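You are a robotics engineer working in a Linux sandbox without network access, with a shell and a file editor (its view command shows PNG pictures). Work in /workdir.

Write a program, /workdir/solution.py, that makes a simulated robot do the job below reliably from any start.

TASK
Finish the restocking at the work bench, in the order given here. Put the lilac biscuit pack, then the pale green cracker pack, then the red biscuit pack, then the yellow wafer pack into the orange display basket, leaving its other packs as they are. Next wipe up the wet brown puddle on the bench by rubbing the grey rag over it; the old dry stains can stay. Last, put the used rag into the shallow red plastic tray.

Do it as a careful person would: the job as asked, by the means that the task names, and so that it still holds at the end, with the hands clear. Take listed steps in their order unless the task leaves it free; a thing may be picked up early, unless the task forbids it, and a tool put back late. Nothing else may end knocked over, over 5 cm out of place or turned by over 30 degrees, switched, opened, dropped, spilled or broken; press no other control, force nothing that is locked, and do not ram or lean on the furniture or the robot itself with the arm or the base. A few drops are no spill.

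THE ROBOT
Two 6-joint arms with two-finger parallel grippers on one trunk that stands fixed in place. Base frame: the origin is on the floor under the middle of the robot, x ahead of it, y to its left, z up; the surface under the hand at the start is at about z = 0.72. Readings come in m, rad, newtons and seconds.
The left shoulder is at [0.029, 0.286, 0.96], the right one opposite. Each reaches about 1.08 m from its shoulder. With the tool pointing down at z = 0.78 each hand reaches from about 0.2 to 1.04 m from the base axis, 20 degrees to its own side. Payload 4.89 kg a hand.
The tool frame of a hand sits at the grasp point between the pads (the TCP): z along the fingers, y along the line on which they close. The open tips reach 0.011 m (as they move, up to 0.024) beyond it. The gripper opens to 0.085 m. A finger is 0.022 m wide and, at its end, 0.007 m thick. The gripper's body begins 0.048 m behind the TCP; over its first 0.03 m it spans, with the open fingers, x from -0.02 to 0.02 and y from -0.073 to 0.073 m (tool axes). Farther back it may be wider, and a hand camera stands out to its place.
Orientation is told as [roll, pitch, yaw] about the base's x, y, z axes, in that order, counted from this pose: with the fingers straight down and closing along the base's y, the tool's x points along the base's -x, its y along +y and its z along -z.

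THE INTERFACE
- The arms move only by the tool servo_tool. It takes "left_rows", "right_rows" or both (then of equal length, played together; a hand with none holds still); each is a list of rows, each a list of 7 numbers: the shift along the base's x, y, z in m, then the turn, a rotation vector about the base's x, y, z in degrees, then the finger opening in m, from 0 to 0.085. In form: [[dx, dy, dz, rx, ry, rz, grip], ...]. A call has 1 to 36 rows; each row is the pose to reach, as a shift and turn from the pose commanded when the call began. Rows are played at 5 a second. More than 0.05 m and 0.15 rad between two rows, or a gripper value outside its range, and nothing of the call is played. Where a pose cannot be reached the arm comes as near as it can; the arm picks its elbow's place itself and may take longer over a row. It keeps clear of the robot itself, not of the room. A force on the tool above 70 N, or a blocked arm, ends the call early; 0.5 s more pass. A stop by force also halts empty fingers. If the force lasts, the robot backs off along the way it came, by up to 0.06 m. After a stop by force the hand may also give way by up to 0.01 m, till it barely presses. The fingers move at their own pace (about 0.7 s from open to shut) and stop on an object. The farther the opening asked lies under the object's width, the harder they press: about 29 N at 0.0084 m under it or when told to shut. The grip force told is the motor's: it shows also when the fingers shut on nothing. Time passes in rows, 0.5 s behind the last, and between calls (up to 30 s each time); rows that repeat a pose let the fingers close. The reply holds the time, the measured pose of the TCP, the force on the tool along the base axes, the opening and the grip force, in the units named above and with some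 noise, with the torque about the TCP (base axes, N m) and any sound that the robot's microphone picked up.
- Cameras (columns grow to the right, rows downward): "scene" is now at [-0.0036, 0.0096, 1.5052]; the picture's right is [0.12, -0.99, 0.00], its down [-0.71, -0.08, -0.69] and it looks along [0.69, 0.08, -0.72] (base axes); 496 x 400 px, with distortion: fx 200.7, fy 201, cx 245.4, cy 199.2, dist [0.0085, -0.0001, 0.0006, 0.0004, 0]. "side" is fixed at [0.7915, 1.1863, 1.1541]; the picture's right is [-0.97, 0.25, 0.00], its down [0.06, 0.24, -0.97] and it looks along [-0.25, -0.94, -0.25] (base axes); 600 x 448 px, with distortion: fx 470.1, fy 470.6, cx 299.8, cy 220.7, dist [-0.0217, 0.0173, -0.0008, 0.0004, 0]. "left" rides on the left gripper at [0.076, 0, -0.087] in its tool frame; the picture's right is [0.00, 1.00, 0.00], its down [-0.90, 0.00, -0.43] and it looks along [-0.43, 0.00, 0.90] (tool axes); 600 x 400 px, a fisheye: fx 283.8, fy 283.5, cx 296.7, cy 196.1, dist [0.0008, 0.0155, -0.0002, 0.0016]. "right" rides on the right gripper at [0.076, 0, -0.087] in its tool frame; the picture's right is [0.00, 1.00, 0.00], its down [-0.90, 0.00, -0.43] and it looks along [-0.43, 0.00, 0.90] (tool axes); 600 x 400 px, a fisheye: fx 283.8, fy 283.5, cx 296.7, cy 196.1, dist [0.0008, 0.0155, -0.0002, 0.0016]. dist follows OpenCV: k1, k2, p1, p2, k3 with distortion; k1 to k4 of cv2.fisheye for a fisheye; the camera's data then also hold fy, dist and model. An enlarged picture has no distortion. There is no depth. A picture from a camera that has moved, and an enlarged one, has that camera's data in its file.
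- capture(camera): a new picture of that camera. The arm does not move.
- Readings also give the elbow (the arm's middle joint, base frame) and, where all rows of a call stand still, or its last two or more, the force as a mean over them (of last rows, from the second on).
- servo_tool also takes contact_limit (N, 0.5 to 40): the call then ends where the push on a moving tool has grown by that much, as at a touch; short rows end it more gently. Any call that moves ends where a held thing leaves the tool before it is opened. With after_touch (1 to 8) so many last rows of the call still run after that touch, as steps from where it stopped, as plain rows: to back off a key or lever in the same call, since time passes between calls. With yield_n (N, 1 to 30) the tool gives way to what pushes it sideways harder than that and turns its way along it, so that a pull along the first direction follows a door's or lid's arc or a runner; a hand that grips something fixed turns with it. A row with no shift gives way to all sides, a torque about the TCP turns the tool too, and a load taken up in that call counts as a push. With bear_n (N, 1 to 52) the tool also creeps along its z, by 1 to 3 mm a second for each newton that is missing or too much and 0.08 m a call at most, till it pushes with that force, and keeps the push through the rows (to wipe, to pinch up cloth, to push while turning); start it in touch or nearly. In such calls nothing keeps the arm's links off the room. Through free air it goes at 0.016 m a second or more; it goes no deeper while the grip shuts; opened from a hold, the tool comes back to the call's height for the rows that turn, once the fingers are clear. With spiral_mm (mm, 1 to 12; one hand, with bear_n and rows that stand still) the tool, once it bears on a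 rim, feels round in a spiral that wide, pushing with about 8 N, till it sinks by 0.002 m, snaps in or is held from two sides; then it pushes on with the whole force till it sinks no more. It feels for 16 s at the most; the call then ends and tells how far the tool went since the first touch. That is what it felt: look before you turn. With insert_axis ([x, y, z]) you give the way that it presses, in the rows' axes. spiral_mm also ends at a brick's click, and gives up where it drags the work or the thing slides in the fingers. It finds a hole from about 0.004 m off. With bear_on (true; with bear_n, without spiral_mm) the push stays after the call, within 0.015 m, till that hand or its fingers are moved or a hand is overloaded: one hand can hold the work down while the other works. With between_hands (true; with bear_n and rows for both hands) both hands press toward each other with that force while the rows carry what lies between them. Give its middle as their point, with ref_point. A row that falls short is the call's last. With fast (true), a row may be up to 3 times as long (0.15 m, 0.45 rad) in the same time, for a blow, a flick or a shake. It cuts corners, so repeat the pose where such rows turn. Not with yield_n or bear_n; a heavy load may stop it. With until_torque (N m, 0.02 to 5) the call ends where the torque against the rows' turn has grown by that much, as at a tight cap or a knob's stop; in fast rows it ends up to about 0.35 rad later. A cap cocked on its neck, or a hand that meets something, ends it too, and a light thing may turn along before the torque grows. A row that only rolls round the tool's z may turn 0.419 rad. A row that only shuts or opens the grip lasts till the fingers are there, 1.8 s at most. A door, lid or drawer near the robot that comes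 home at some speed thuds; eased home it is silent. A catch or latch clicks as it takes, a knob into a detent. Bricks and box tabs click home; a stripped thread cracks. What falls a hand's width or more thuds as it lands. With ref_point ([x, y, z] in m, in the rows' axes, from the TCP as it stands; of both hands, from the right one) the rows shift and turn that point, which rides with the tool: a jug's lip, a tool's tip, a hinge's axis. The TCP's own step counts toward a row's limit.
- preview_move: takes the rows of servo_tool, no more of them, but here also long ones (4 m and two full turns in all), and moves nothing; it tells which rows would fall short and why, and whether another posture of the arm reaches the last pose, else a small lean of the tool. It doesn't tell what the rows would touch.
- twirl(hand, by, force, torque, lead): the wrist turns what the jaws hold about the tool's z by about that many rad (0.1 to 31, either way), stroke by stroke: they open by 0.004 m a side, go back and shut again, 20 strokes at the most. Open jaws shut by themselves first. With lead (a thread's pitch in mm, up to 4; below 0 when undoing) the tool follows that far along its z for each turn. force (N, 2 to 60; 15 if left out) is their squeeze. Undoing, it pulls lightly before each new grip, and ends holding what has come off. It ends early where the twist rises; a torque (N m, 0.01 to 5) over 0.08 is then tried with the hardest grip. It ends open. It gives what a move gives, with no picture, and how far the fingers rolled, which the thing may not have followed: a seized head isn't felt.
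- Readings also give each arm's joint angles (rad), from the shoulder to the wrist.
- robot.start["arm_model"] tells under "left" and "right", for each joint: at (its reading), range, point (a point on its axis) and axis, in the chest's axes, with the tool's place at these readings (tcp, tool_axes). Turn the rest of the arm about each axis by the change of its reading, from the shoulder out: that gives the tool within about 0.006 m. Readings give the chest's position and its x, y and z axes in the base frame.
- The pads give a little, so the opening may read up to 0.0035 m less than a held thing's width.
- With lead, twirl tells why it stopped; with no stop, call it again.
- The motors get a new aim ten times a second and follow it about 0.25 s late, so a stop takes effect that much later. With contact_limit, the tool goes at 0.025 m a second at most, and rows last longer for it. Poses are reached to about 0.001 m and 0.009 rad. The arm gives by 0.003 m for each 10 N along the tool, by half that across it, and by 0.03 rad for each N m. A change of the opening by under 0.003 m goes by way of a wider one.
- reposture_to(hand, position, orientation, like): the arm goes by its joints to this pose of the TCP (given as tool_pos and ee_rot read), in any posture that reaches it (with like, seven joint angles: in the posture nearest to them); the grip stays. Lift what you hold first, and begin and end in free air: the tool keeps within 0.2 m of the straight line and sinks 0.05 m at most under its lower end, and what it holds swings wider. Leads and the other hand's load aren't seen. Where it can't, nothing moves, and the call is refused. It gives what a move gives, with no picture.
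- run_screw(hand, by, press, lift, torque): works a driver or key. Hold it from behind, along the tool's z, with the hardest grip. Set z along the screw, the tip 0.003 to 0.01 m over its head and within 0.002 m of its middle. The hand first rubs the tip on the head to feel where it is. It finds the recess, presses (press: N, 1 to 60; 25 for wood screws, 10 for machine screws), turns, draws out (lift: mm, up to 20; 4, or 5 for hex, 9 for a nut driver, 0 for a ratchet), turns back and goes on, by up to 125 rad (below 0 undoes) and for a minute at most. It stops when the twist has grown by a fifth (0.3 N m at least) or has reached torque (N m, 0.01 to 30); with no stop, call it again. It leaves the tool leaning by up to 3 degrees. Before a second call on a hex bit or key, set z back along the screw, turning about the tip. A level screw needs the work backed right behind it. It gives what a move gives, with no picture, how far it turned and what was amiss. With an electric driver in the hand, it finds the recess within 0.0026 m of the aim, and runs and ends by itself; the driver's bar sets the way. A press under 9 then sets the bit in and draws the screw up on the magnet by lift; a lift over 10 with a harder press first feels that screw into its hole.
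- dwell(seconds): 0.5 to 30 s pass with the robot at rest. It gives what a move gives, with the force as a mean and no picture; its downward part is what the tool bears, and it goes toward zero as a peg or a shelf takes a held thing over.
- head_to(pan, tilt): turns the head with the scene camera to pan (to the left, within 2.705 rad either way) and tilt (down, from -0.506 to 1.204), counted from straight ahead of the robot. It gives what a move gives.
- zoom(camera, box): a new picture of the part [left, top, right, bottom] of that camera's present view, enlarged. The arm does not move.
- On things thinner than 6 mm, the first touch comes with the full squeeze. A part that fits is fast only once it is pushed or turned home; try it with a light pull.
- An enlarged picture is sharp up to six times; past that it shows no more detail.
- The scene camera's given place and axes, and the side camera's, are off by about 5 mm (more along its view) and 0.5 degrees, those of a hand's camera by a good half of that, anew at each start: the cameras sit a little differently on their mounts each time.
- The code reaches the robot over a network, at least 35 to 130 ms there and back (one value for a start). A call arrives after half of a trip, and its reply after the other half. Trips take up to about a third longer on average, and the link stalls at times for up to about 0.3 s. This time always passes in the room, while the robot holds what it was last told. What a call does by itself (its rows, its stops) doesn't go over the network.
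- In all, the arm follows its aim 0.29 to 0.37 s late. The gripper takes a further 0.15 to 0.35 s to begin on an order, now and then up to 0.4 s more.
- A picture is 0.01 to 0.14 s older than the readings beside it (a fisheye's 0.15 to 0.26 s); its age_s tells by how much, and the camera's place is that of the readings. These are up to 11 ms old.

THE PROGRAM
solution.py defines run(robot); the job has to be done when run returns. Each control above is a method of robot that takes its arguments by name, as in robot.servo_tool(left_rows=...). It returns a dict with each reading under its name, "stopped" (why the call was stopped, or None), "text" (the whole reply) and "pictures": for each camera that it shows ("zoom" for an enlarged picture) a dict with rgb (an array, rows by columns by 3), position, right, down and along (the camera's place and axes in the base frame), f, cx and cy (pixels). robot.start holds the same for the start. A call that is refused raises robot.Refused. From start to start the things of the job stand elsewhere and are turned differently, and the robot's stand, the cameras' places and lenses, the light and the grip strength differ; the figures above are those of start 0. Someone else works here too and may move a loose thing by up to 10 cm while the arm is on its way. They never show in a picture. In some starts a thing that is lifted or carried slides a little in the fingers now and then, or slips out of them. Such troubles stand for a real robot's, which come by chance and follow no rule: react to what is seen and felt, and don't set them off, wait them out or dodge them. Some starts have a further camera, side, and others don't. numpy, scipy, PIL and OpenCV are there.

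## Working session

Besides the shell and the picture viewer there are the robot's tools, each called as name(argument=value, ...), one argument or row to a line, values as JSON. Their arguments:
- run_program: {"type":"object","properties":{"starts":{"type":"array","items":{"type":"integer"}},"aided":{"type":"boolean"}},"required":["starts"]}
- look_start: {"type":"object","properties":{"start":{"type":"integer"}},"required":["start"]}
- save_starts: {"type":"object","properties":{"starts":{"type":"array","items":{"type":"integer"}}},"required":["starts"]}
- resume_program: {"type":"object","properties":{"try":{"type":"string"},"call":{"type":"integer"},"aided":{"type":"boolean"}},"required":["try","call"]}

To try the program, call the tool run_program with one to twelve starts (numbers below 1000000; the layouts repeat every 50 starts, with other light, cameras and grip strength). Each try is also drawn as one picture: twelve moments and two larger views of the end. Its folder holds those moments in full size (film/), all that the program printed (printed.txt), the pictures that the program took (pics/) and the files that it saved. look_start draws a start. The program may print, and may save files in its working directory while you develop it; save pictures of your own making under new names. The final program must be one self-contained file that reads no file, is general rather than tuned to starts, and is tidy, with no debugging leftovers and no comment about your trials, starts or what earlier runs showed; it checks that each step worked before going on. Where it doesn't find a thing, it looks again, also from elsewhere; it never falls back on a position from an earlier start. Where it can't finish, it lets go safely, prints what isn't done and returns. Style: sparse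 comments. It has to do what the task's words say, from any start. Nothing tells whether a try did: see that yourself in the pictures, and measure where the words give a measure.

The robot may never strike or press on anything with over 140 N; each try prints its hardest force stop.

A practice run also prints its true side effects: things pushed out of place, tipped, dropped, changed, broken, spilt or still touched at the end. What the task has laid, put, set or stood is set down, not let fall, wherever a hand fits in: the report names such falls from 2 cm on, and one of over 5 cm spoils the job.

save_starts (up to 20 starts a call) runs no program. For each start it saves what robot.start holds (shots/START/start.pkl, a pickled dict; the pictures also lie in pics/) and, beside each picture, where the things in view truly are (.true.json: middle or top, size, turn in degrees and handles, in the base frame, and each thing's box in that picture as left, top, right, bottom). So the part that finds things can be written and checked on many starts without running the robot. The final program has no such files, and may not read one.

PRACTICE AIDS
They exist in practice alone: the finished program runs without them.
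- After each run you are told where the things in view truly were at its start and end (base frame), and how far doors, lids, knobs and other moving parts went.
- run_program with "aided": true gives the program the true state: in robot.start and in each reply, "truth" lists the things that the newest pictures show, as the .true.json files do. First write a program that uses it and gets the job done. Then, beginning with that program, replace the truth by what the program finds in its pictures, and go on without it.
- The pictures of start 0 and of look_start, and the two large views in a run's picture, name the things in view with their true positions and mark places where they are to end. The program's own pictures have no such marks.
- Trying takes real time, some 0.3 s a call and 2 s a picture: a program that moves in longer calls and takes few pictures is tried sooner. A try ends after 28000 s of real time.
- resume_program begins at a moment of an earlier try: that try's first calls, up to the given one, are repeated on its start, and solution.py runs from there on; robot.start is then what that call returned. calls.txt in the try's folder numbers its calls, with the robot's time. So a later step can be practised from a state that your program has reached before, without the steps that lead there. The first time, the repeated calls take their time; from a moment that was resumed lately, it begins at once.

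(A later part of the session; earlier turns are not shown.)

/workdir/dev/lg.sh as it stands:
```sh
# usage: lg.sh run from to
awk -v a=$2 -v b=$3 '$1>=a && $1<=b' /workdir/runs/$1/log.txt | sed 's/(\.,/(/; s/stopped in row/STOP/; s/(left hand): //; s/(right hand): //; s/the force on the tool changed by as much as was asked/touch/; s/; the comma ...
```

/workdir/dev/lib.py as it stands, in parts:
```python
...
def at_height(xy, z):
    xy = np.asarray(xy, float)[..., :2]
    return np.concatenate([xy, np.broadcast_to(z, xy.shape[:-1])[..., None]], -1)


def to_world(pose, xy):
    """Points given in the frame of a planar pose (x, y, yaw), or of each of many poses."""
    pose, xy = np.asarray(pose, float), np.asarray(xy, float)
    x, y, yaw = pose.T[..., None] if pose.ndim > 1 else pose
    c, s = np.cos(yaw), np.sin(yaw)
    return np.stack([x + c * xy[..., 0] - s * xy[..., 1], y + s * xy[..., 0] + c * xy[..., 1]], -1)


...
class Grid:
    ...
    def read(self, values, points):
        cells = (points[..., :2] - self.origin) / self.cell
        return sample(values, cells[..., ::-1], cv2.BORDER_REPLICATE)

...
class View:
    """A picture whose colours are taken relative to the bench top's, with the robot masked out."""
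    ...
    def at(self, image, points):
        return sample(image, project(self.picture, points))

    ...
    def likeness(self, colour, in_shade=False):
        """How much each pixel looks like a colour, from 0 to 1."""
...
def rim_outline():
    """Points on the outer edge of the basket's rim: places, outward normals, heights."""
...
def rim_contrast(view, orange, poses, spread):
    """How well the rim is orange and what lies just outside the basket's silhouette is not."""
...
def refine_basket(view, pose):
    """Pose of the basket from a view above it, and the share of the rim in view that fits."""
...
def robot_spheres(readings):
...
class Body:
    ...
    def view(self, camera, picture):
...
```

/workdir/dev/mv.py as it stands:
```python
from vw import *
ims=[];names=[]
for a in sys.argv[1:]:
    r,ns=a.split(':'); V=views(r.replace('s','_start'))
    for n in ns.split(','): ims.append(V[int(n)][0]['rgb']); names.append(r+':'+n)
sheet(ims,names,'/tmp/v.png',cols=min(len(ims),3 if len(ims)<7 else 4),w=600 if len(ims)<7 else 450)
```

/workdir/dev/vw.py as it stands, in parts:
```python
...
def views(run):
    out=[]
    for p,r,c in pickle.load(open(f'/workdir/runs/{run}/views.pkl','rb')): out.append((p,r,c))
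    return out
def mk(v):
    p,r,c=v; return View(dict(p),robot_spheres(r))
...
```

View /tmp/v.png

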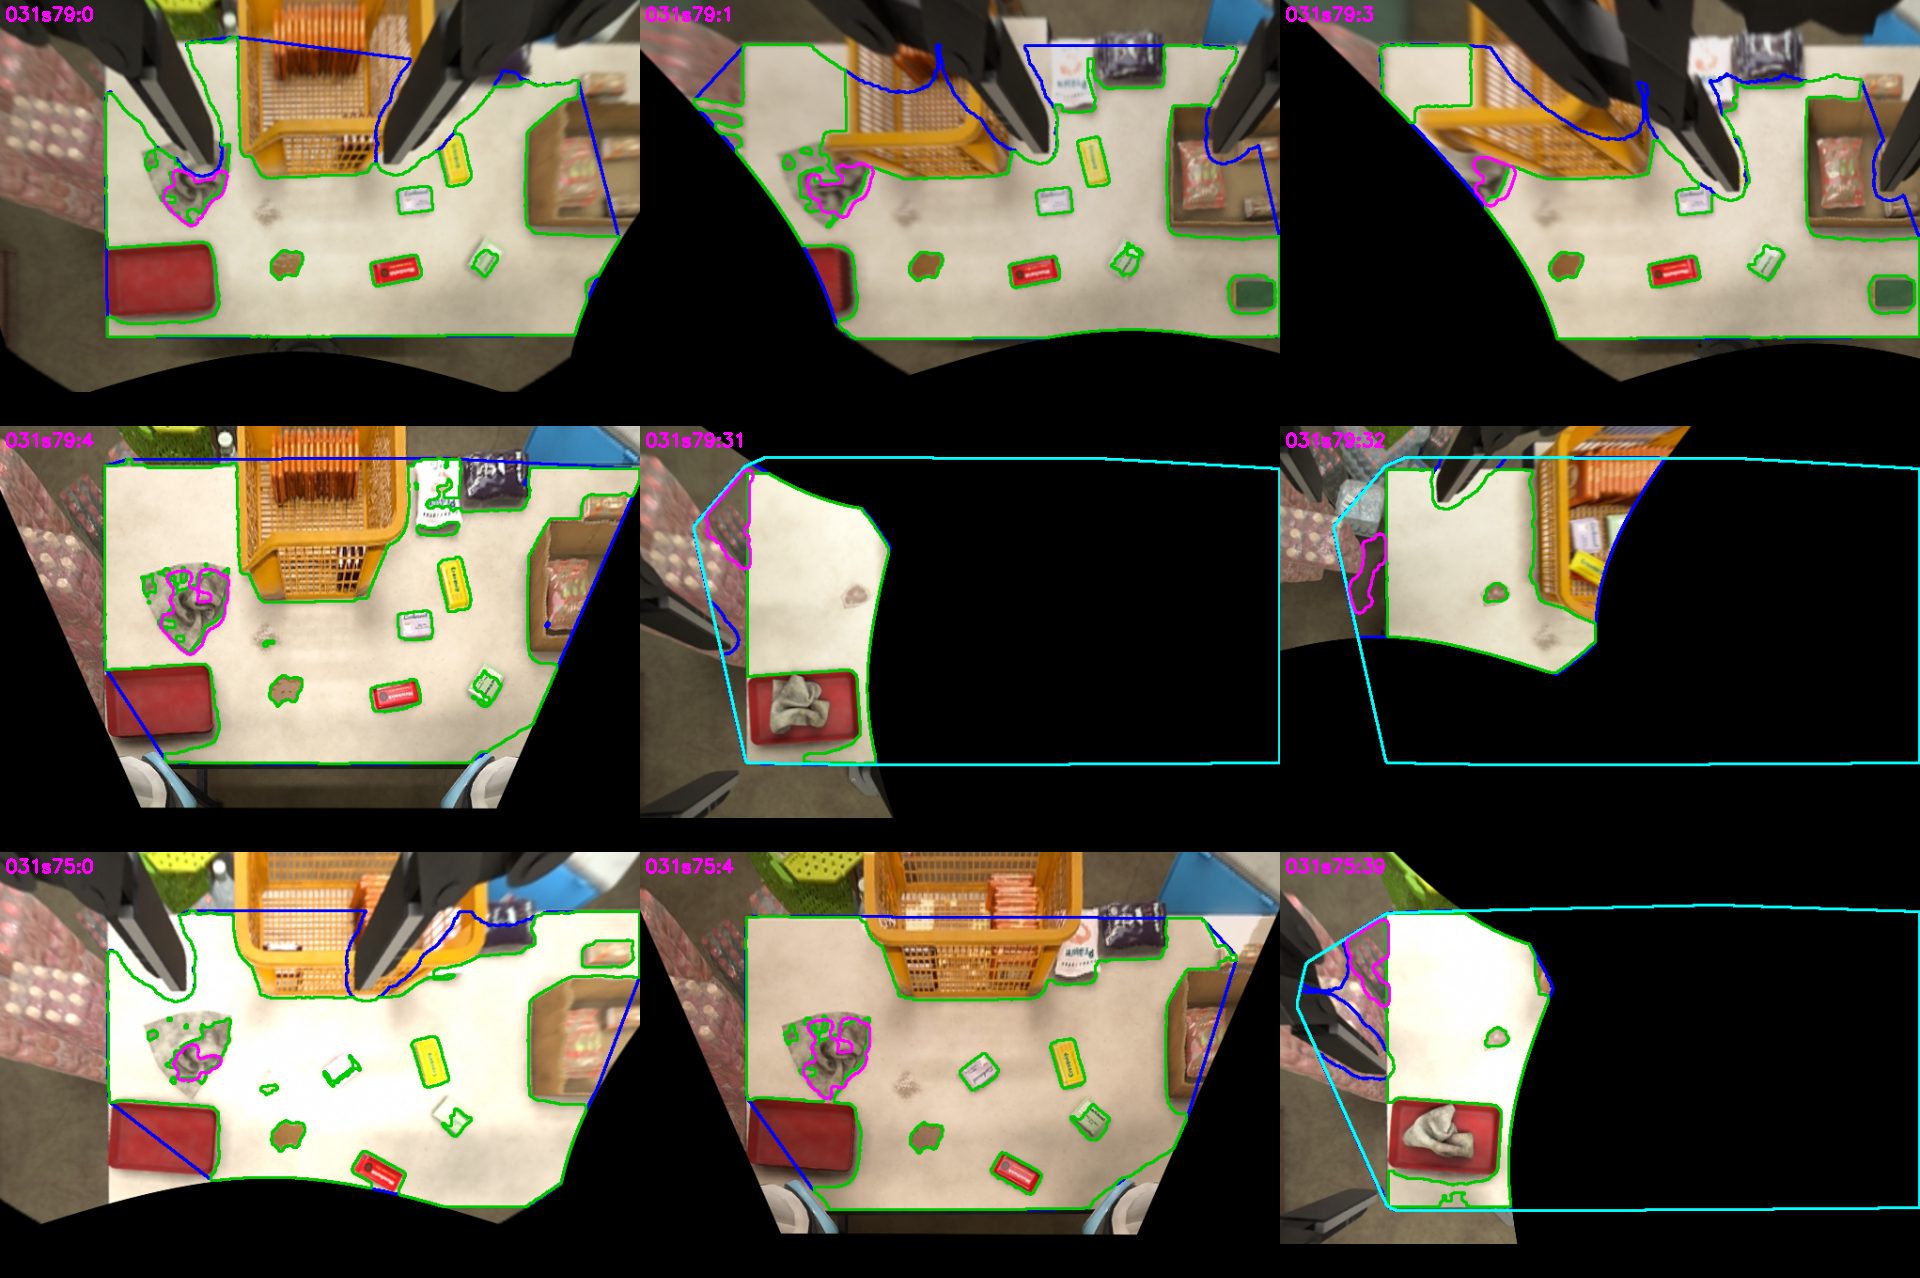

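```bash
cd /workdir/dev && sh lg.sh 031_start83 104 206 190; grep -n "\.bench\|known_bench\|\.bare" p1_vision.py p2_plan.py p3_job.py p9_debug.py x_*.py; grep -n "bench" p2_plan.py; cat ed.py build.sh
```

```text
 104.8   play left 28  [0.823 -0.027 0.945] [-0.004 0.068 1.964] err1 F [-0.2, -0.5, 0.2] w 0.0676 33.8
 106.5   play left 5  [0.869 0.012 0.944] [0.004 0.080 2.224] err1 F [-0.6, 0.5, -0.5] w 0.0676 34.7
 106.5 inhand ([-0.001 -0.001 -0.018],0,0.8058,2.1561)
 106.5 grip_in_hand (V13,green,(0.0763,0.0002),[0.869 0.012 0.944],[0.004 0.080 2.224]) -> (0.0763,0.0010)
 106.5 basket_has_moved (V13,[0.911 -0.030 1.571]) -> False
 109.5   play left 9  [0.885 0.004 0.769] [0.004 0.080 2.224] err1 F [0.3, -0.1, -0.3] w 0.0676 34.4
 111.6   play left 8 {'contact_limit': 2.5} [0.887 0.005 0.748] [0.002 0.080 2.224] err15 F [-0.3, -0.2, 1.6] w 0.0673 33.7 STOP 8 touch
 111.6 lower (left,P) -> 0.0031
 113.4   play left 2  [0.886 0.005 0.748] [0.002 0.080 2.224] err1 F [-0.2, -0.3, -0.5] w 0.075 0.1
 116.4   play left 11  [0.868 0.011 0.943] [0.002 0.080 2.224] err2 F [-0.5, -0.3, -0.2] w 0.075 0.0
 116.4 shows_at (V14,green,[0.887 0.002 2.224],0.7401) -> True
 116.4 lay (green,P(0.0763,0.0002)) -> True
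 116.4 plan (left,red) -> Plan(left lean10 sh0 spot[0.094 -0.041 0.764] rpy[-0.002 0.182 2.335] place[0.950 0.067 0.760] clr22 sc9)
 116.4 plan (right,red) -> Plan(right lean-4 sh0 spot[0.031 0.023 -1.702] rpy[0.000 -0.077 -0.130] place[0.887 0.002 0.763] clr21 sc8)
 127.9   play left 25  [0.315 -0.271 0.798] [0.003 0.176 0.510] err1 F [0.0, -0.8, 0.5] w 0.0772 0.0
 127.9 find_on_bench (V15,red,0.4500,.,[0.311 -0.272 0.509]) -> ([0.311 -0.273 0.502],0.7200,0.9986,2.8694)
 130.2   play left 4  [0.315 -0.270 0.764] [-0.003 0.182 0.499] err1 F [0.4, -0.4, 1.5] w 0.0772 0.1
 132.0   play left 5 {'contact_limit': 4} [0.315 -0.272 0.744] [-0.003 0.182 0.499] err1 F [0.0, -0.2, 0.1] w 0.0772 0.0
 132.0 find_on_bench (V16,red,0.4500,.,[0.311 -0.273 0.502]) -> ([0.312 -0.273 0.506],0.7200,0.7961,2.3315)
 134.9   play left 2  [0.315 -0.272 0.744] [-0.003 0.182 0.499] err0 F [-0.9, 0.4, -0.1] w 0.0554 34.8
 134.9 pick (red,P) -> (0.1797,-0.0005)
 138.7   play left 28  [0.529 -0.158 0.957] [0.000 0.181 1.164] err452 F [0.1, -0.1, 0.8] w 0.0 27.8 heard: thud STOP 16 the held thing left the tool
 138.7 lay (red,P(0.1797,-0.0005)) RAISED Lost()
 140.4   play left 2  [0.528 -0.158 0.957] [0.003 0.182 1.161] err1 F [0.2, 0.6, -0.1] w 0.0554 0.0
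 145.6   play left 22  [0.471 0.558 1.070] [0.002 0.002 0.005] err2 F [0.6, -0.2, 0.1] w 0.0554 0.1
 146.8 find_on_bench (V17,red,0.4500,.,None) -> ([0.407 -0.221 0.800],0.7200,0.9994,2.1225)
 146.8 locate (red) -> ([0.407 -0.221 0.800],0.7200,0.9994,2.1225)
 146.8 plan (left,red) -> Plan(left lean10 sh0 spot[0.095 -0.041 0.803] rpy[-0.002 0.185 2.374] place[0.949 0.067 0.761] clr22 sc9)
 146.8 plan (right,red) -> Plan(right lean5 sh-0 spot[0.031 0.023 1.438] rpy[-0.000 0.084 3.009] place[0.887 0.001 0.763] clr21 sc8)
 159.6   play left 29  [0.407 -0.217 0.799] [-0.004 0.180 0.796] err4 F [0.8, 0.7, 0.1] w 0.0771 0.0
 159.6 find_on_bench (V18,red,0.4500,.,[0.407 -0.221 0.800]) -> ([0.406 -0.227 0.796],0.7200,0.9887,2.8520)
 161.8   play left 4  [0.410 -0.224 0.763] [0.000 0.180 0.796] err2 F [-0.4, 0.4, 0.8] w 0.0771 0.1
 163.6   play left 5 {'contact_limit': 4} [0.408 -0.225 0.743] [0.000 0.180 0.796] err1 F [-0.1, 0.5, -0.7] w 0.0771 0.0
 163.6 find_on_bench (V19,red,0.4500,.,[0.406 -0.227 0.796]) -> ([0.406 -0.227 0.792],0.7200,0.7975,2.2974)
 166.5   play left 2  [0.408 -0.225 0.744] [0.000 0.178 0.796] err0 F [0.1, 0.3, -0.4] w 0.0554 34.5
 166.5 pick (red,P) -> (0.1803,-0.0015)
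 172.3   play left 25  [0.919 0.080 0.946] [0.002 0.185 2.377] err2 F [0.7, 0.6, -0.5] w 0.0554 35.0
 172.3 inhand ([-0.000 -0.000 -0.000],0,0.6673,1.9414)
 172.3 grip_in_hand (V20,red,(0.1803,-0.0015),[0.919 0.080 0.946],[0.002 0.185 2.377]) -> (0.1803,-0.0013)
 172.3 basket_has_moved (V20,[0.911 -0.030 1.571]) -> True
 178.3   play left 24  [0.855 -0.001 1.044] [-0.002 -0.196 0.002] err2 F [-0.3, -1.0, -0.2] w 0.0554 34.7
 178.3 refine_basket (V21,[0.911 -0.030 1.571]) -> ([0.933 -0.030 1.566],0.5745)
 178.3 find_basket ((V21)) -> [0.815 -0.036 4.665]
 178.3 refine_basket (V21,[0.911 -0.030 4.713]) -> ([0.867 -0.030 4.711],0.4833)
 178.3 refine_basket (V21,[0.815 -0.036 4.665]) -> ([0.816 -0.030 4.695],0.5664)
 178.3 basket_shift (left) -> 0.0213
 178.3 plan (left,red,(0.1803,-0.0013)) -> Plan(left lean10 sh-1 spot[0.095 -0.041 0.899] rpy[-0.001 0.262 2.465] place[0.971 0.068 0.763] clr22 sc8)
 186.0   play left 22  [0.930 0.072 0.955] [0.000 0.241 2.348] err1 F [-0.4, -0.1, -1.0] w 0.0554 35.0
 187.5   play left 4  [0.942 0.078 0.952] [-0.003 0.258 2.466] err1 F [0.7, 0.0, -0.4] w 0.0554 34.0
 187.5 inhand ([-0.000 -0.000 0.000],0,0.6963,1.9934)
 187.5 grip_in_hand (V22,red,(0.1803,-0.0013),[0.942 0.078 0.952],[-0.003 0.258 2.466]) -> (0.1803,-0.0011)
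 187.5 basket_has_moved (V22,[0.933 -0.030 1.566]) -> True
 193.1   play left 22  [0.862 0.017 1.039] [0.001 -0.177 0.107] err2 F [0.1, 0.1, 0.5] w 0.0554 34.2
 194.7   play left 4  [0.861 0.006 1.044] [0.000 -0.199 -0.003] err0 F [0.8, -0.2, -0.8] w 0.0554 34.6
 194.7 refine_basket (V23,[0.933 -0.030 1.566]) -> ([0.931 -0.030 1.566],0.5519)
 194.7 find_basket ((V23)) -> [0.817 -0.035 4.661]
 194.7 refine_basket (V23,[0.933 -0.030 4.708]) -> ([0.916 -0.029 4.758],0.3455)
 194.7 refine_basket (V23,[0.817 -0.035 4.661]) -> ([0.817 -0.030 4.687],0.5053)
 194.7 basket_shift (left) -> 0.0013
 201.7   play left 22  [0.930 0.072 0.956] [0.000 0.243 2.353] err1 F [0.3, -0.2, 0.2] w 0.0554 34.5
 203.3   play left 4  [0.943 0.077 0.952] [0.000 0.255 2.463] err1 F [0.4, 0.6, 0.0] w 0.0554 34.2
 205.8   play left 9  [0.967 0.070 0.788] [-0.004 0.258 2.461] err1 F [-0.3, -0.8, -0.7] w 0.0554 34.4
p1_vision.py:211:    def __init__(self, picture, robot_spheres, white=None, known_bench=False):
p1_vision.py:212:        self.picture, self.known_bench = picture, known_bench
p1_vision.py:285:        return WORKSPACE.hull(self.bare | self.known_bench) & self.seen(WORKSPACE)
p1_vision.py:370:    off_bench = WORKSPACE.distance(view.bench)
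p1_vision.py:493:    bare, bench = view.bare, view.bench
p1_vision.py:506:    bare, bench = view.bare, view.bench
p1_vision.py:543:    bulky = (view.top_down(view.sat, grid) > 0.2) & view.bench
p3_job.py:27:        self.bench = np.zeros(WORKSPACE.shape, bool)
p3_job.py:142:        view = View(dict(picture), robot_spheres(self.readings), self.whites.get(camera), self.bench)
p3_job.py:273:        body.bench = WORKSPACE.hull(np.any([view.bare for view in views], 0))
p3_job.py:287:        bare = np.any([view.bare for view in views], 0)
p3_job.py:453:        hand, tcp, rpy, way, room, _ = max((scene.plan_slide(hand, kind, body.bench) for hand in SIDE),
x_wall.py:15:    sl=max((S.plan_slide(h,kind,b.bench) for h in SIDE),key=lambda s:s.score)
93:    """What is known of the bench and the basket, and the plans that follow from it."""
190:    def _judge_slide(self, hand, kind, trials, off_bench):
208:            gaps += [WORKSPACE.read(self.clutter, points), -WORKSPACE.read(off_bench, points)]
215:    def plan_slide(self, hand, kind, bench):
217:        off_bench = WORKSPACE.distance(bench)
219:        best = self.evolve(lambda trials: self._judge_slide(hand, kind, trials, off_bench)[-1],
221:        return Slide(hand, *(part[0] for part in self._judge_slide(hand, kind, best, off_bench)))
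def sub(path, old, new):
    s=open(path).read()
    assert s.count(old)==1, (s.count(old), old[:80])
    open(path,'w').write(s.replace(old,new))
def between(path, a, b, new):
    s=open(path).read()
    assert s.count(a)==1, (s.count(a), a)
    i=s.index(a); j=s.index(b,i+1) if b else len(s)
    open(path,'w').write(s[:i]+new+s[j:])
V,P,J,D='p1_vision.py','p2_plan.py','p3_job.py','p9_debug.py'
cd /workdir/dev; cat p1_vision.py p2_plan.py p3_job.py > lib.py
if [ "$1" = final ]; then cp lib.py ../solution.py; else cat lib.py p9_debug.py $2 > ../solution.py; fi
python3 -c "import lib"
```

```bash
cd /workdir/dev && sed -n 290,470p p1_vision.py; python3 mv.py 031s83:5,20,21,22 031s75:24,25 031s78:20,21 031s82:12
```

```text
    tip, inner, step = tip_reach(opening), opening / 2, 0.0007
    edges = [((FINGER_HALF, inner + t, tip), (0, 0, 1.5)) for t in np.linspace(0.0015, 0.005, 6)]
    edges += [((t, inner, tip), (0, -1, 0.5)) for t in np.linspace(-0.008, 0.008, 5)]
    edges += [((-FINGER_HALF, inner, tip - t), (-1, -0.7, 0)) for t in np.linspace(0.004, 0.026, 5)]
    points, normals = (np.vstack([part, part * [1, -1, 1]]) @ axes.T
                       for part in np.array(edges).transpose(1, 0, 2))
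    light = ramp(view.value, 0.2, 0.9)

    def contrast(offsets, spread):
        middle = tcp + points - (offsets @ axes.T)[:, None]
        return (view.at(light, middle + spread * normals)
                - view.at(light, middle - spread * normals)).mean(1)

    offset, _ = maximise(lambda o: contrast(o, step) + contrast(o, 2.5 * step) / 2,
                         [0, 0, 0], [0.009] * 3, steps=13)
    return offset - EDGE_BIAS, float(contrast(offset[None], 2.5 * step)[0])


# ---------------------------------------------------------------- finding things

Outline = namedtuple("Outline", "pose base contrast sharpness")
Rag = namedtuple("Rag", "points core folds")


def fit_outline(view, likeness, kind, seeds, base):
    """Fit a rectangle of known size that lies at a given height."""
    z = base + kind.height * (0.85 if kind is TRAY else 0.6)
    along = np.linspace(-0.85, 0.85, 12)
    normals = np.repeat([[1, 0], [-1, 0], [0, 1], [0, -1]], len(along), 0)
    edge = (normals + np.tile(along, 4)[:, None] * np.abs(normals[:, ::-1])) * half_size(kind)

    def contrast(poses, spread):
        inside, outside = (at_height(to_world(poses, edge + s * normals), z) for s in (-spread, spread))
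        weight = 0.4 + 0.6 * view.at(view.clear, outside)
        return ((view.at(likeness, inside) - view.at(likeness, outside)) * weight).mean(1)

    seeds = np.array(seeds, float)
    seed = seeds[(contrast(seeds, 0.004) + contrast(seeds, 0.01)).argmax()]
    pose, sharpness = maximise(lambda p: sum(contrast(p, s) for s in (0.001, 0.003, 0.006)),
                               seed, [0.015, 0.015, 0.12], rounds=5)
    return Outline(pose, base, max(contrast(pose[None], s)[0] for s in (0.0035, 0.007)), sharpness)


def find_outlines(view, likeness, kind, grid, region, base):
    """Fits to all patches of a colour that are about as large as the thing."""
    image = view.top_down(likeness * view.clear, grid, base + 0.7 * kind.height) * region
    mask, strict = (grid.large(grid.closed(image > level, 0.004), 0.0002) for level in (0.5, 0.9))
    area = kind.length * kind.width
    blobs = [blob for patches in (mask, strict)
             for blob in grid.blobs(grid.opened(ndimage.binary_fill_holes(patches), 0.006), 0.3 * area)]
    if kind is not TRAY:
        # A pack that lies on its face shows its colour only round a white label.
        blobs += [grid.hull(mask & group) for reach in (0.015, 0.045)
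                  for group in grid.blobs(grid.grown(mask, reach), 0.6 * area)]
    fits = []
    for blob in blobs:
        if 0.3 * area <= grid.area(blob) <= 1.8 * area:
            frame = grid.rectangle(blob)
            if any(fit.contrast > 0.7 and outline_distance(kind, fit.pose, frame) < 0 for fit in fits):
                continue
            # Part of the thing may be hidden, so each corner of what shows is tried as a true corner.
            seeds = []
            for turned in (frame, frame + np.pi / 2 * UP):
                slack = half_size(kind) - np.abs(to_local(turned, grid.xy[blob])).max(0)
                shifts = slack * [[0, 0], [1, 1], [1, -1], [-1, 1], [-1, -1]]
                seeds.extend(at_height(to_world(turned, shifts), turned[2]))
            fits.append(fit_outline(view, likeness, kind, seeds, base))
    return fits


def stands_out(view, kind, fit):
    """Whether an outline is strong, or at least has bare bench all round it."""
    points = Grid(fit.pose, kind.length, 0.003).xy
    ring = at_height(points[np.abs(outline_distance(kind, fit.pose, points) - 0.014) < 0.006], BENCH_Z)
    seen = view.at(view.clear, ring)
    return fit.contrast > 0.75 or view.at(view.likeness("bench"), ring) @ seen > 0.7 * seen.sum()


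def find_on_bench(view, kind, least, accept=lambda fit: True, last_pose=None):
    """Outline of the pack or tray of this kind on the bench, or None."""
    off_bench = WORKSPACE.distance(view.bench)
    likeness = view.likeness(kind.colour, in_shade=last_pose is not None)
    fits = find_outlines(view, likeness, kind, WORKSPACE, off_bench < 0.05, BENCH_Z)
    if last_pose is not None:
        fits.append(fit_outline(view, likeness, kind, [last_pose], BENCH_Z))
    fits = [fit for fit in fits if fit.contrast > least and accept(fit)
            and WORKSPACE.read(off_bench, fit.pose[None])[0] < kind.width / 3]
    return max(fits, key=lambda fit: fit.sharpness, default=None)


def find_in_basket(view, kind, basket):
    """Outline of a pack that lies in the basket at any height, or None."""
    grid = Grid(basket, 0.28, 0.0025)
    inside = (np.abs(to_local(basket, grid.xy)) < [0.21, 0.16]).all(-1)
    likeness = view.likeness(kind.colour) * ~view.glare
    fits = [fit for base in np.linspace(FLOOR_Z, STOCK_Z, 6)
            for fit in find_outlines(view, likeness, kind, grid, inside, base) if fit.contrast > 0.35]
    if not fits:
        return None
    best = max(fits, key=lambda fit: fit.sharpness)
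    bases = np.unique(np.maximum(best.base + np.linspace(-0.009, 0.009, 7), FLOOR_Z))
    return max((fit_outline(view, likeness, kind, [best.pose], base) for base in bases),
               key=lambda fit: fit.sharpness)


def shows_at(view, kind, pose, top):
    """Whether a pack's colour, or glare that would hide it, runs along the inside of its outline."""
    points = Grid(pose, 0.07, 0.002).xy
    border = points[np.abs(outline_distance(kind, pose, points) + 0.005) < 0.005]
    return view.at(np.maximum(view.likeness(kind.colour), view.glare), at_height(border, top)).mean() > 0.3


def rim_outline():
    """Points on the outer edge of the basket's rim: places, outward normals, heights."""
    half = [(x, RIM_BACK, 0, 1, RIM_Z) for x in np.linspace(0.01, 0.16, 9)]
    half += [(RIM_SIDE - RIM_CORNER * (1 - np.cos(a)), RIM_BACK - RIM_CORNER * (1 - np.sin(a)),
              np.cos(a), np.sin(a), RIM_Z) for a in np.radians([22, 45, 68])]
    half += [(RIM_SIDE, y, 1, 0, RIM_Z) for y in np.linspace(-0.075, 0.12, 12)]
    half += [(x, -RIM_FRONT, 0, -1, LIP_Z) for x in np.linspace(0.015, 0.14, 5)]
    points = np.vstack([half, np.array(half) * [-1, 1, -1, 1, 1]])
    return points[:, :2], points[:, 2:4], points[:, 4]


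def rim_contrast(view, orange, poses, spread):
    """How well the rim is orange and what lies just outside the basket's silhouette is not."""
    edge, normals, z = rim_outline()
    inside, outside = (at_height(to_world(poses, edge + s * normals), z) for s in (-spread, spread))
    flare = FLARE * (z - BENCH_Z)[:, None]
    foot = at_height(to_world(poses, edge + (spread - flare) * normals), BENCH_Z)
    sight = view.picture["position"] - outside
    wall_shows = (sight * unit(outside - inside)).sum(-1) > FLARE * sight[..., 2]
    outside = np.where(wall_shows[..., None], foot, outside)
    return ((view.at(orange, inside) - view.at(orange, outside)) * view.at(view.clear, outside)).mean(1)


def find_basket(views):
    """Rough pose of the basket from any views, or None."""
    oranges = [view.likeness("orange") for view in views]
    votes = sum(view.top_down(orange, WORKSPACE, LIP_Z) for view, orange in zip(views, oranges))
    votes = ndimage.uniform_filter(votes, int(0.35 / WORKSPACE.cell))
    middle = WORKSPACE.xy[np.unravel_index(votes.argmax(), votes.shape)]

    def score(poses):
        return sum(rim_contrast(view, orange, poses, 0.011) for view, orange in zip(views, oranges))

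    places = Grid(middle, 0.15, 0.012).xy.reshape(-1, 2)
    seeds = []
    for yaw in np.radians(np.arange(0, 360, 6)):
        poses = at_height(places, yaw)
        values = score(poses)
        seeds.append((values.max(), poses[values.argmax()]))
    seeds.sort(key=lambda seed: -seed[0])
    pose, value = max((maximise(score, seed, [0.012, 0.012, 0.06], 3) for _, seed in seeds[:6]),
                      key=lambda fit: fit[1])
    return pose if value > 0.3 else None


def refine_basket(view, pose):
    """Pose of the basket from a view above it, and the share of the rim in view that fits."""
    orange = view.likeness("orange")
    pose, _ = maximise(lambda p: rim_contrast(view, orange, p, 0.009), pose, [0.03, 0.03, 0.12], 1, 11)
    pose, _ = maximise(lambda p: sum(rim_contrast(view, orange, p, s) for s in (0.0015, 0.004)),
                       pose, [0.01, 0.01, 0.04], steps=9)
    edge, normals, z = rim_outline()
    seen = view.at(view.clear, at_height(to_world(pose, edge + 0.005 * normals), z)).mean()
    return pose, float(rim_contrast(view, orange, pose[None], 0.005)[0] / max(seen, 0.3))


def basket_has_moved(view, pose):
    """Whether the rim in a close view fits clearly better somewhere else."""
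    orange = view.likeness("orange")

    def best(span, steps):
        return maximise(lambda p: rim_contrast(view, orange, p, 0.009), pose, span, 3, steps)[1]

    return best([0.11, 0.11, 0.2], 13) > 1.2 * best([0.002, 0.002, 0.01], 3) + 0.05


def find_stock(view, basket):
    """Where the basket's own packs stand, as a mask on its floor, and what part of that was seen."""
    grid = BASKET_FLOOR
```

View /tmp/v.png

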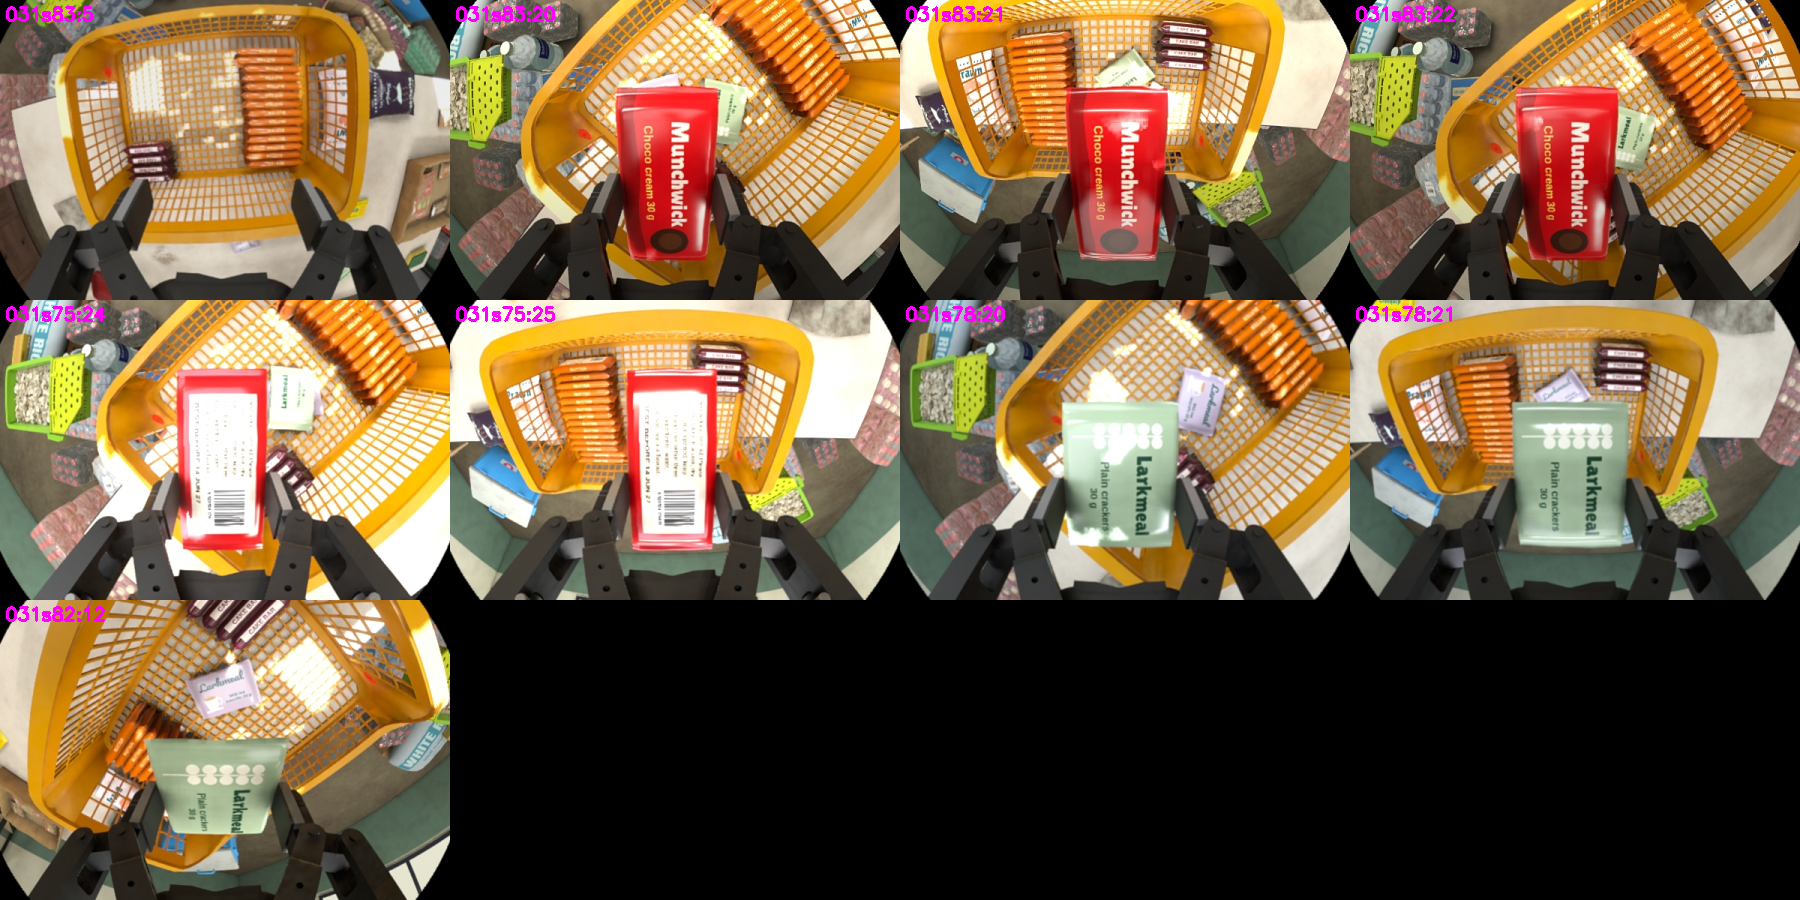

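```bash
cd /workdir/dev && cat > t7.py <<'E'
from vw import *
import glob,re
def rim_fit(view,pose):
    orange=view.likeness('orange'); edge,normals,z=rim_outline()
    seen=view.at(view.clear,at_height(to_world(pose,edge+0.005*normals),z)).mean()
    return float(rim_contrast(view,orange,pose[None],0.005)[0]/max(seen,0.3)),seen
for d in sorted(glob.glob('/workdir/runs/02[56]_*')+glob.glob('/workdir/runs/031_*')):
    run=d.split('/')[-1]; log=open(d+'/log.txt').read(); V=views(run); done=set(); W={}
    for c in ('left','right'):
        v=next(x for x in V if x[2]==c); W[c]=mk(v).white
    out=[]
    for n,p in re.findall(r'refine_basket \(V(\d+),\[([^\]]*)\]',log):
        if n in done: continue
        done.add(n); p=np.array(p.split(),float); pic,r,c=V[int(n)]
        v=View(dict(pic),robot_spheres(r),W[c]); q,f=refine_basket(v,p)
        out.append(f"V{n} old {rim_fit(v,p)[0]:.2f} new {f:.2f} seen {rim_fit(v,q)[1]:.2f} d {1000*np.linalg.norm((q-p)[:2]):.0f}")
    print(run,' | '.join(out))
E
python3 t7.py
```

```text
025_start106 V5 old 0.52 new 0.89 seen 0.69 d 8
025_start110 V5 old 0.19 new 0.99 seen 0.71 d 11
025_start138 V5 old 0.54 new 0.87 seen 0.69 d 9
025_start53 V5 old 0.73 new 0.97 seen 0.72 d 3
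025_start54 V5 old 0.42 new 0.90 seen 0.69 d 10
025_start55 V5 old 0.64 new 0.89 seen 0.71 d 2
025_start56 V5 old 0.06 new 0.89 seen 0.70 d 11
025_start57 V5 old 0.54 new 0.87 seen 0.69 d 9
025_start58 V5 old 0.25 new 0.99 seen 0.67 d 9
025_start59 V5 old 0.43 new 0.86 seen 0.69 d 9
025_start61 V5 old 0.84 new 1.00 seen 0.69 d 4
025_start62 V5 old 0.88 new 1.00 seen 0.74 d 4
026_start63 V5 old 0.56 new 0.86 seen 0.69 d 7
026_start64 V5 old 0.05 new 0.88 seen 0.70 d 15
026_start65 V5 old 0.08 new 0.46 seen 0.76 d 10
026_start66 V5 old 0.55 new 0.98 seen 0.85 d 6 | V14 old 0.97 new 0.98 seen 0.75 d 2
026_start67 V5 old 0.51 new 0.96 seen 0.68 d 9
026_start68 V5 old 0.64 new 1.00 seen 0.73 d 7
026_start69 V5 old 0.73 new 0.89 seen 0.82 d 5 | V13 old 0.89 new 0.89 seen 0.76 d 1 | V24 old 0.86 new 0.86 seen 0.74 d 2 | V32 old 0.42 new 0.64 seen 0.57 d 7
026_start70 V5 old 0.78 new 1.00 seen 0.66 d 5
026_start71 V5 old 0.83 new 0.86 seen 0.67 d 3
026_start72 V5 old 0.55 new 0.87 seen 0.67 d 8
026_start84 V5 old 0.72 new 0.99 seen 0.86 d 6
026_start85 V5 old 0.56 new 0.90 seen 0.65 d 7
031_start73 V5 old 0.49 new 0.88 seen 0.71 d 7
031_start74 V5 old 0.77 new 0.89 seen 0.69 d 3
031_start75 V5 old 0.11 new 0.87 seen 0.67 d 13 | V25 old 0.87 new 0.87 seen 0.91 d 1
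031_start76 V5 old 0.45 new 1.00 seen 0.67 d 10
031_start77 V5 old 0.67 new 1.00 seen 0.69 d 6
031_start78 V5 old 0.30 new 0.87 seen 0.66 d 10 | V21 old 0.87 new 0.87 seen 0.95 d 1
031_start79 V5 old 0.57 new 0.85 seen 0.50 d 5 | V6 old 0.88 new 0.94 seen 0.60 d 2
031_start80 V5 old 0.62 new 0.87 seen 0.69 d 7
031_start81 V5 old 0.69 new 0.87 seen 0.69 d 5
031_start82 V5 old 0.46 new 0.87 seen 0.69 d 12 | V13 old 0.82 new 0.86 seen 0.96 d 2
031_start83 V5 old 0.46 new 0.89 seen 0.84 d 7 | V21 old 0.62 new 0.59 seen 0.66 d 22 | V23 old 0.56 new 0.55 seen 0.66 d 2
031_start86 V5 old 0.50 new 0.87 seen 0.69 d 12
```

```bash
cd /workdir/dev && grep "basket" ../runs/026_start65/log.txt | cut -c1-170 | head -14; grep -h "refine_basket" ../runs/0[12]*/log.txt | awk -F'[],)]' '{print $(NF-1)}' | sort | head -12 | tr '\n' ' '; python3 mv.py 026s65:5 026s69:32 031s79:5
```

```text
   8.5 find_basket ((V0,V1,V3,V4)) -> [1.043 0.067 0.036]
  18.1 refine_basket (V5,[1.043 0.067 0.036]) -> ([1.049 0.059 0.015],0.4647)
  18.1 find_basket ((V5)) -> [1.012 0.019 1.536]
  18.1 refine_basket (V5,[1.043 0.067 3.178]) -> ([1.049 0.075 3.145],0.4402)
  18.1 refine_basket (V5,[1.012 0.019 1.536]) -> ([1.012 0.020 1.580],0.9584)
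 109.2 basket_has_moved (V12,[1.012 0.020 1.580]) -> False
 147.2 basket_has_moved (V16,[1.012 0.020 1.580]) -> False
 182.3 basket_has_moved (V20,[1.012 0.020 1.580]) -> False
 215.2 basket_has_moved (V24,[1.012 0.020 1.580]) -> False
0.1194 0.1403 0.1621 0.4402 0.4419 0.4419 0.4647 0.4803 0.4837 0.4852 0.4881 0.4897 
```

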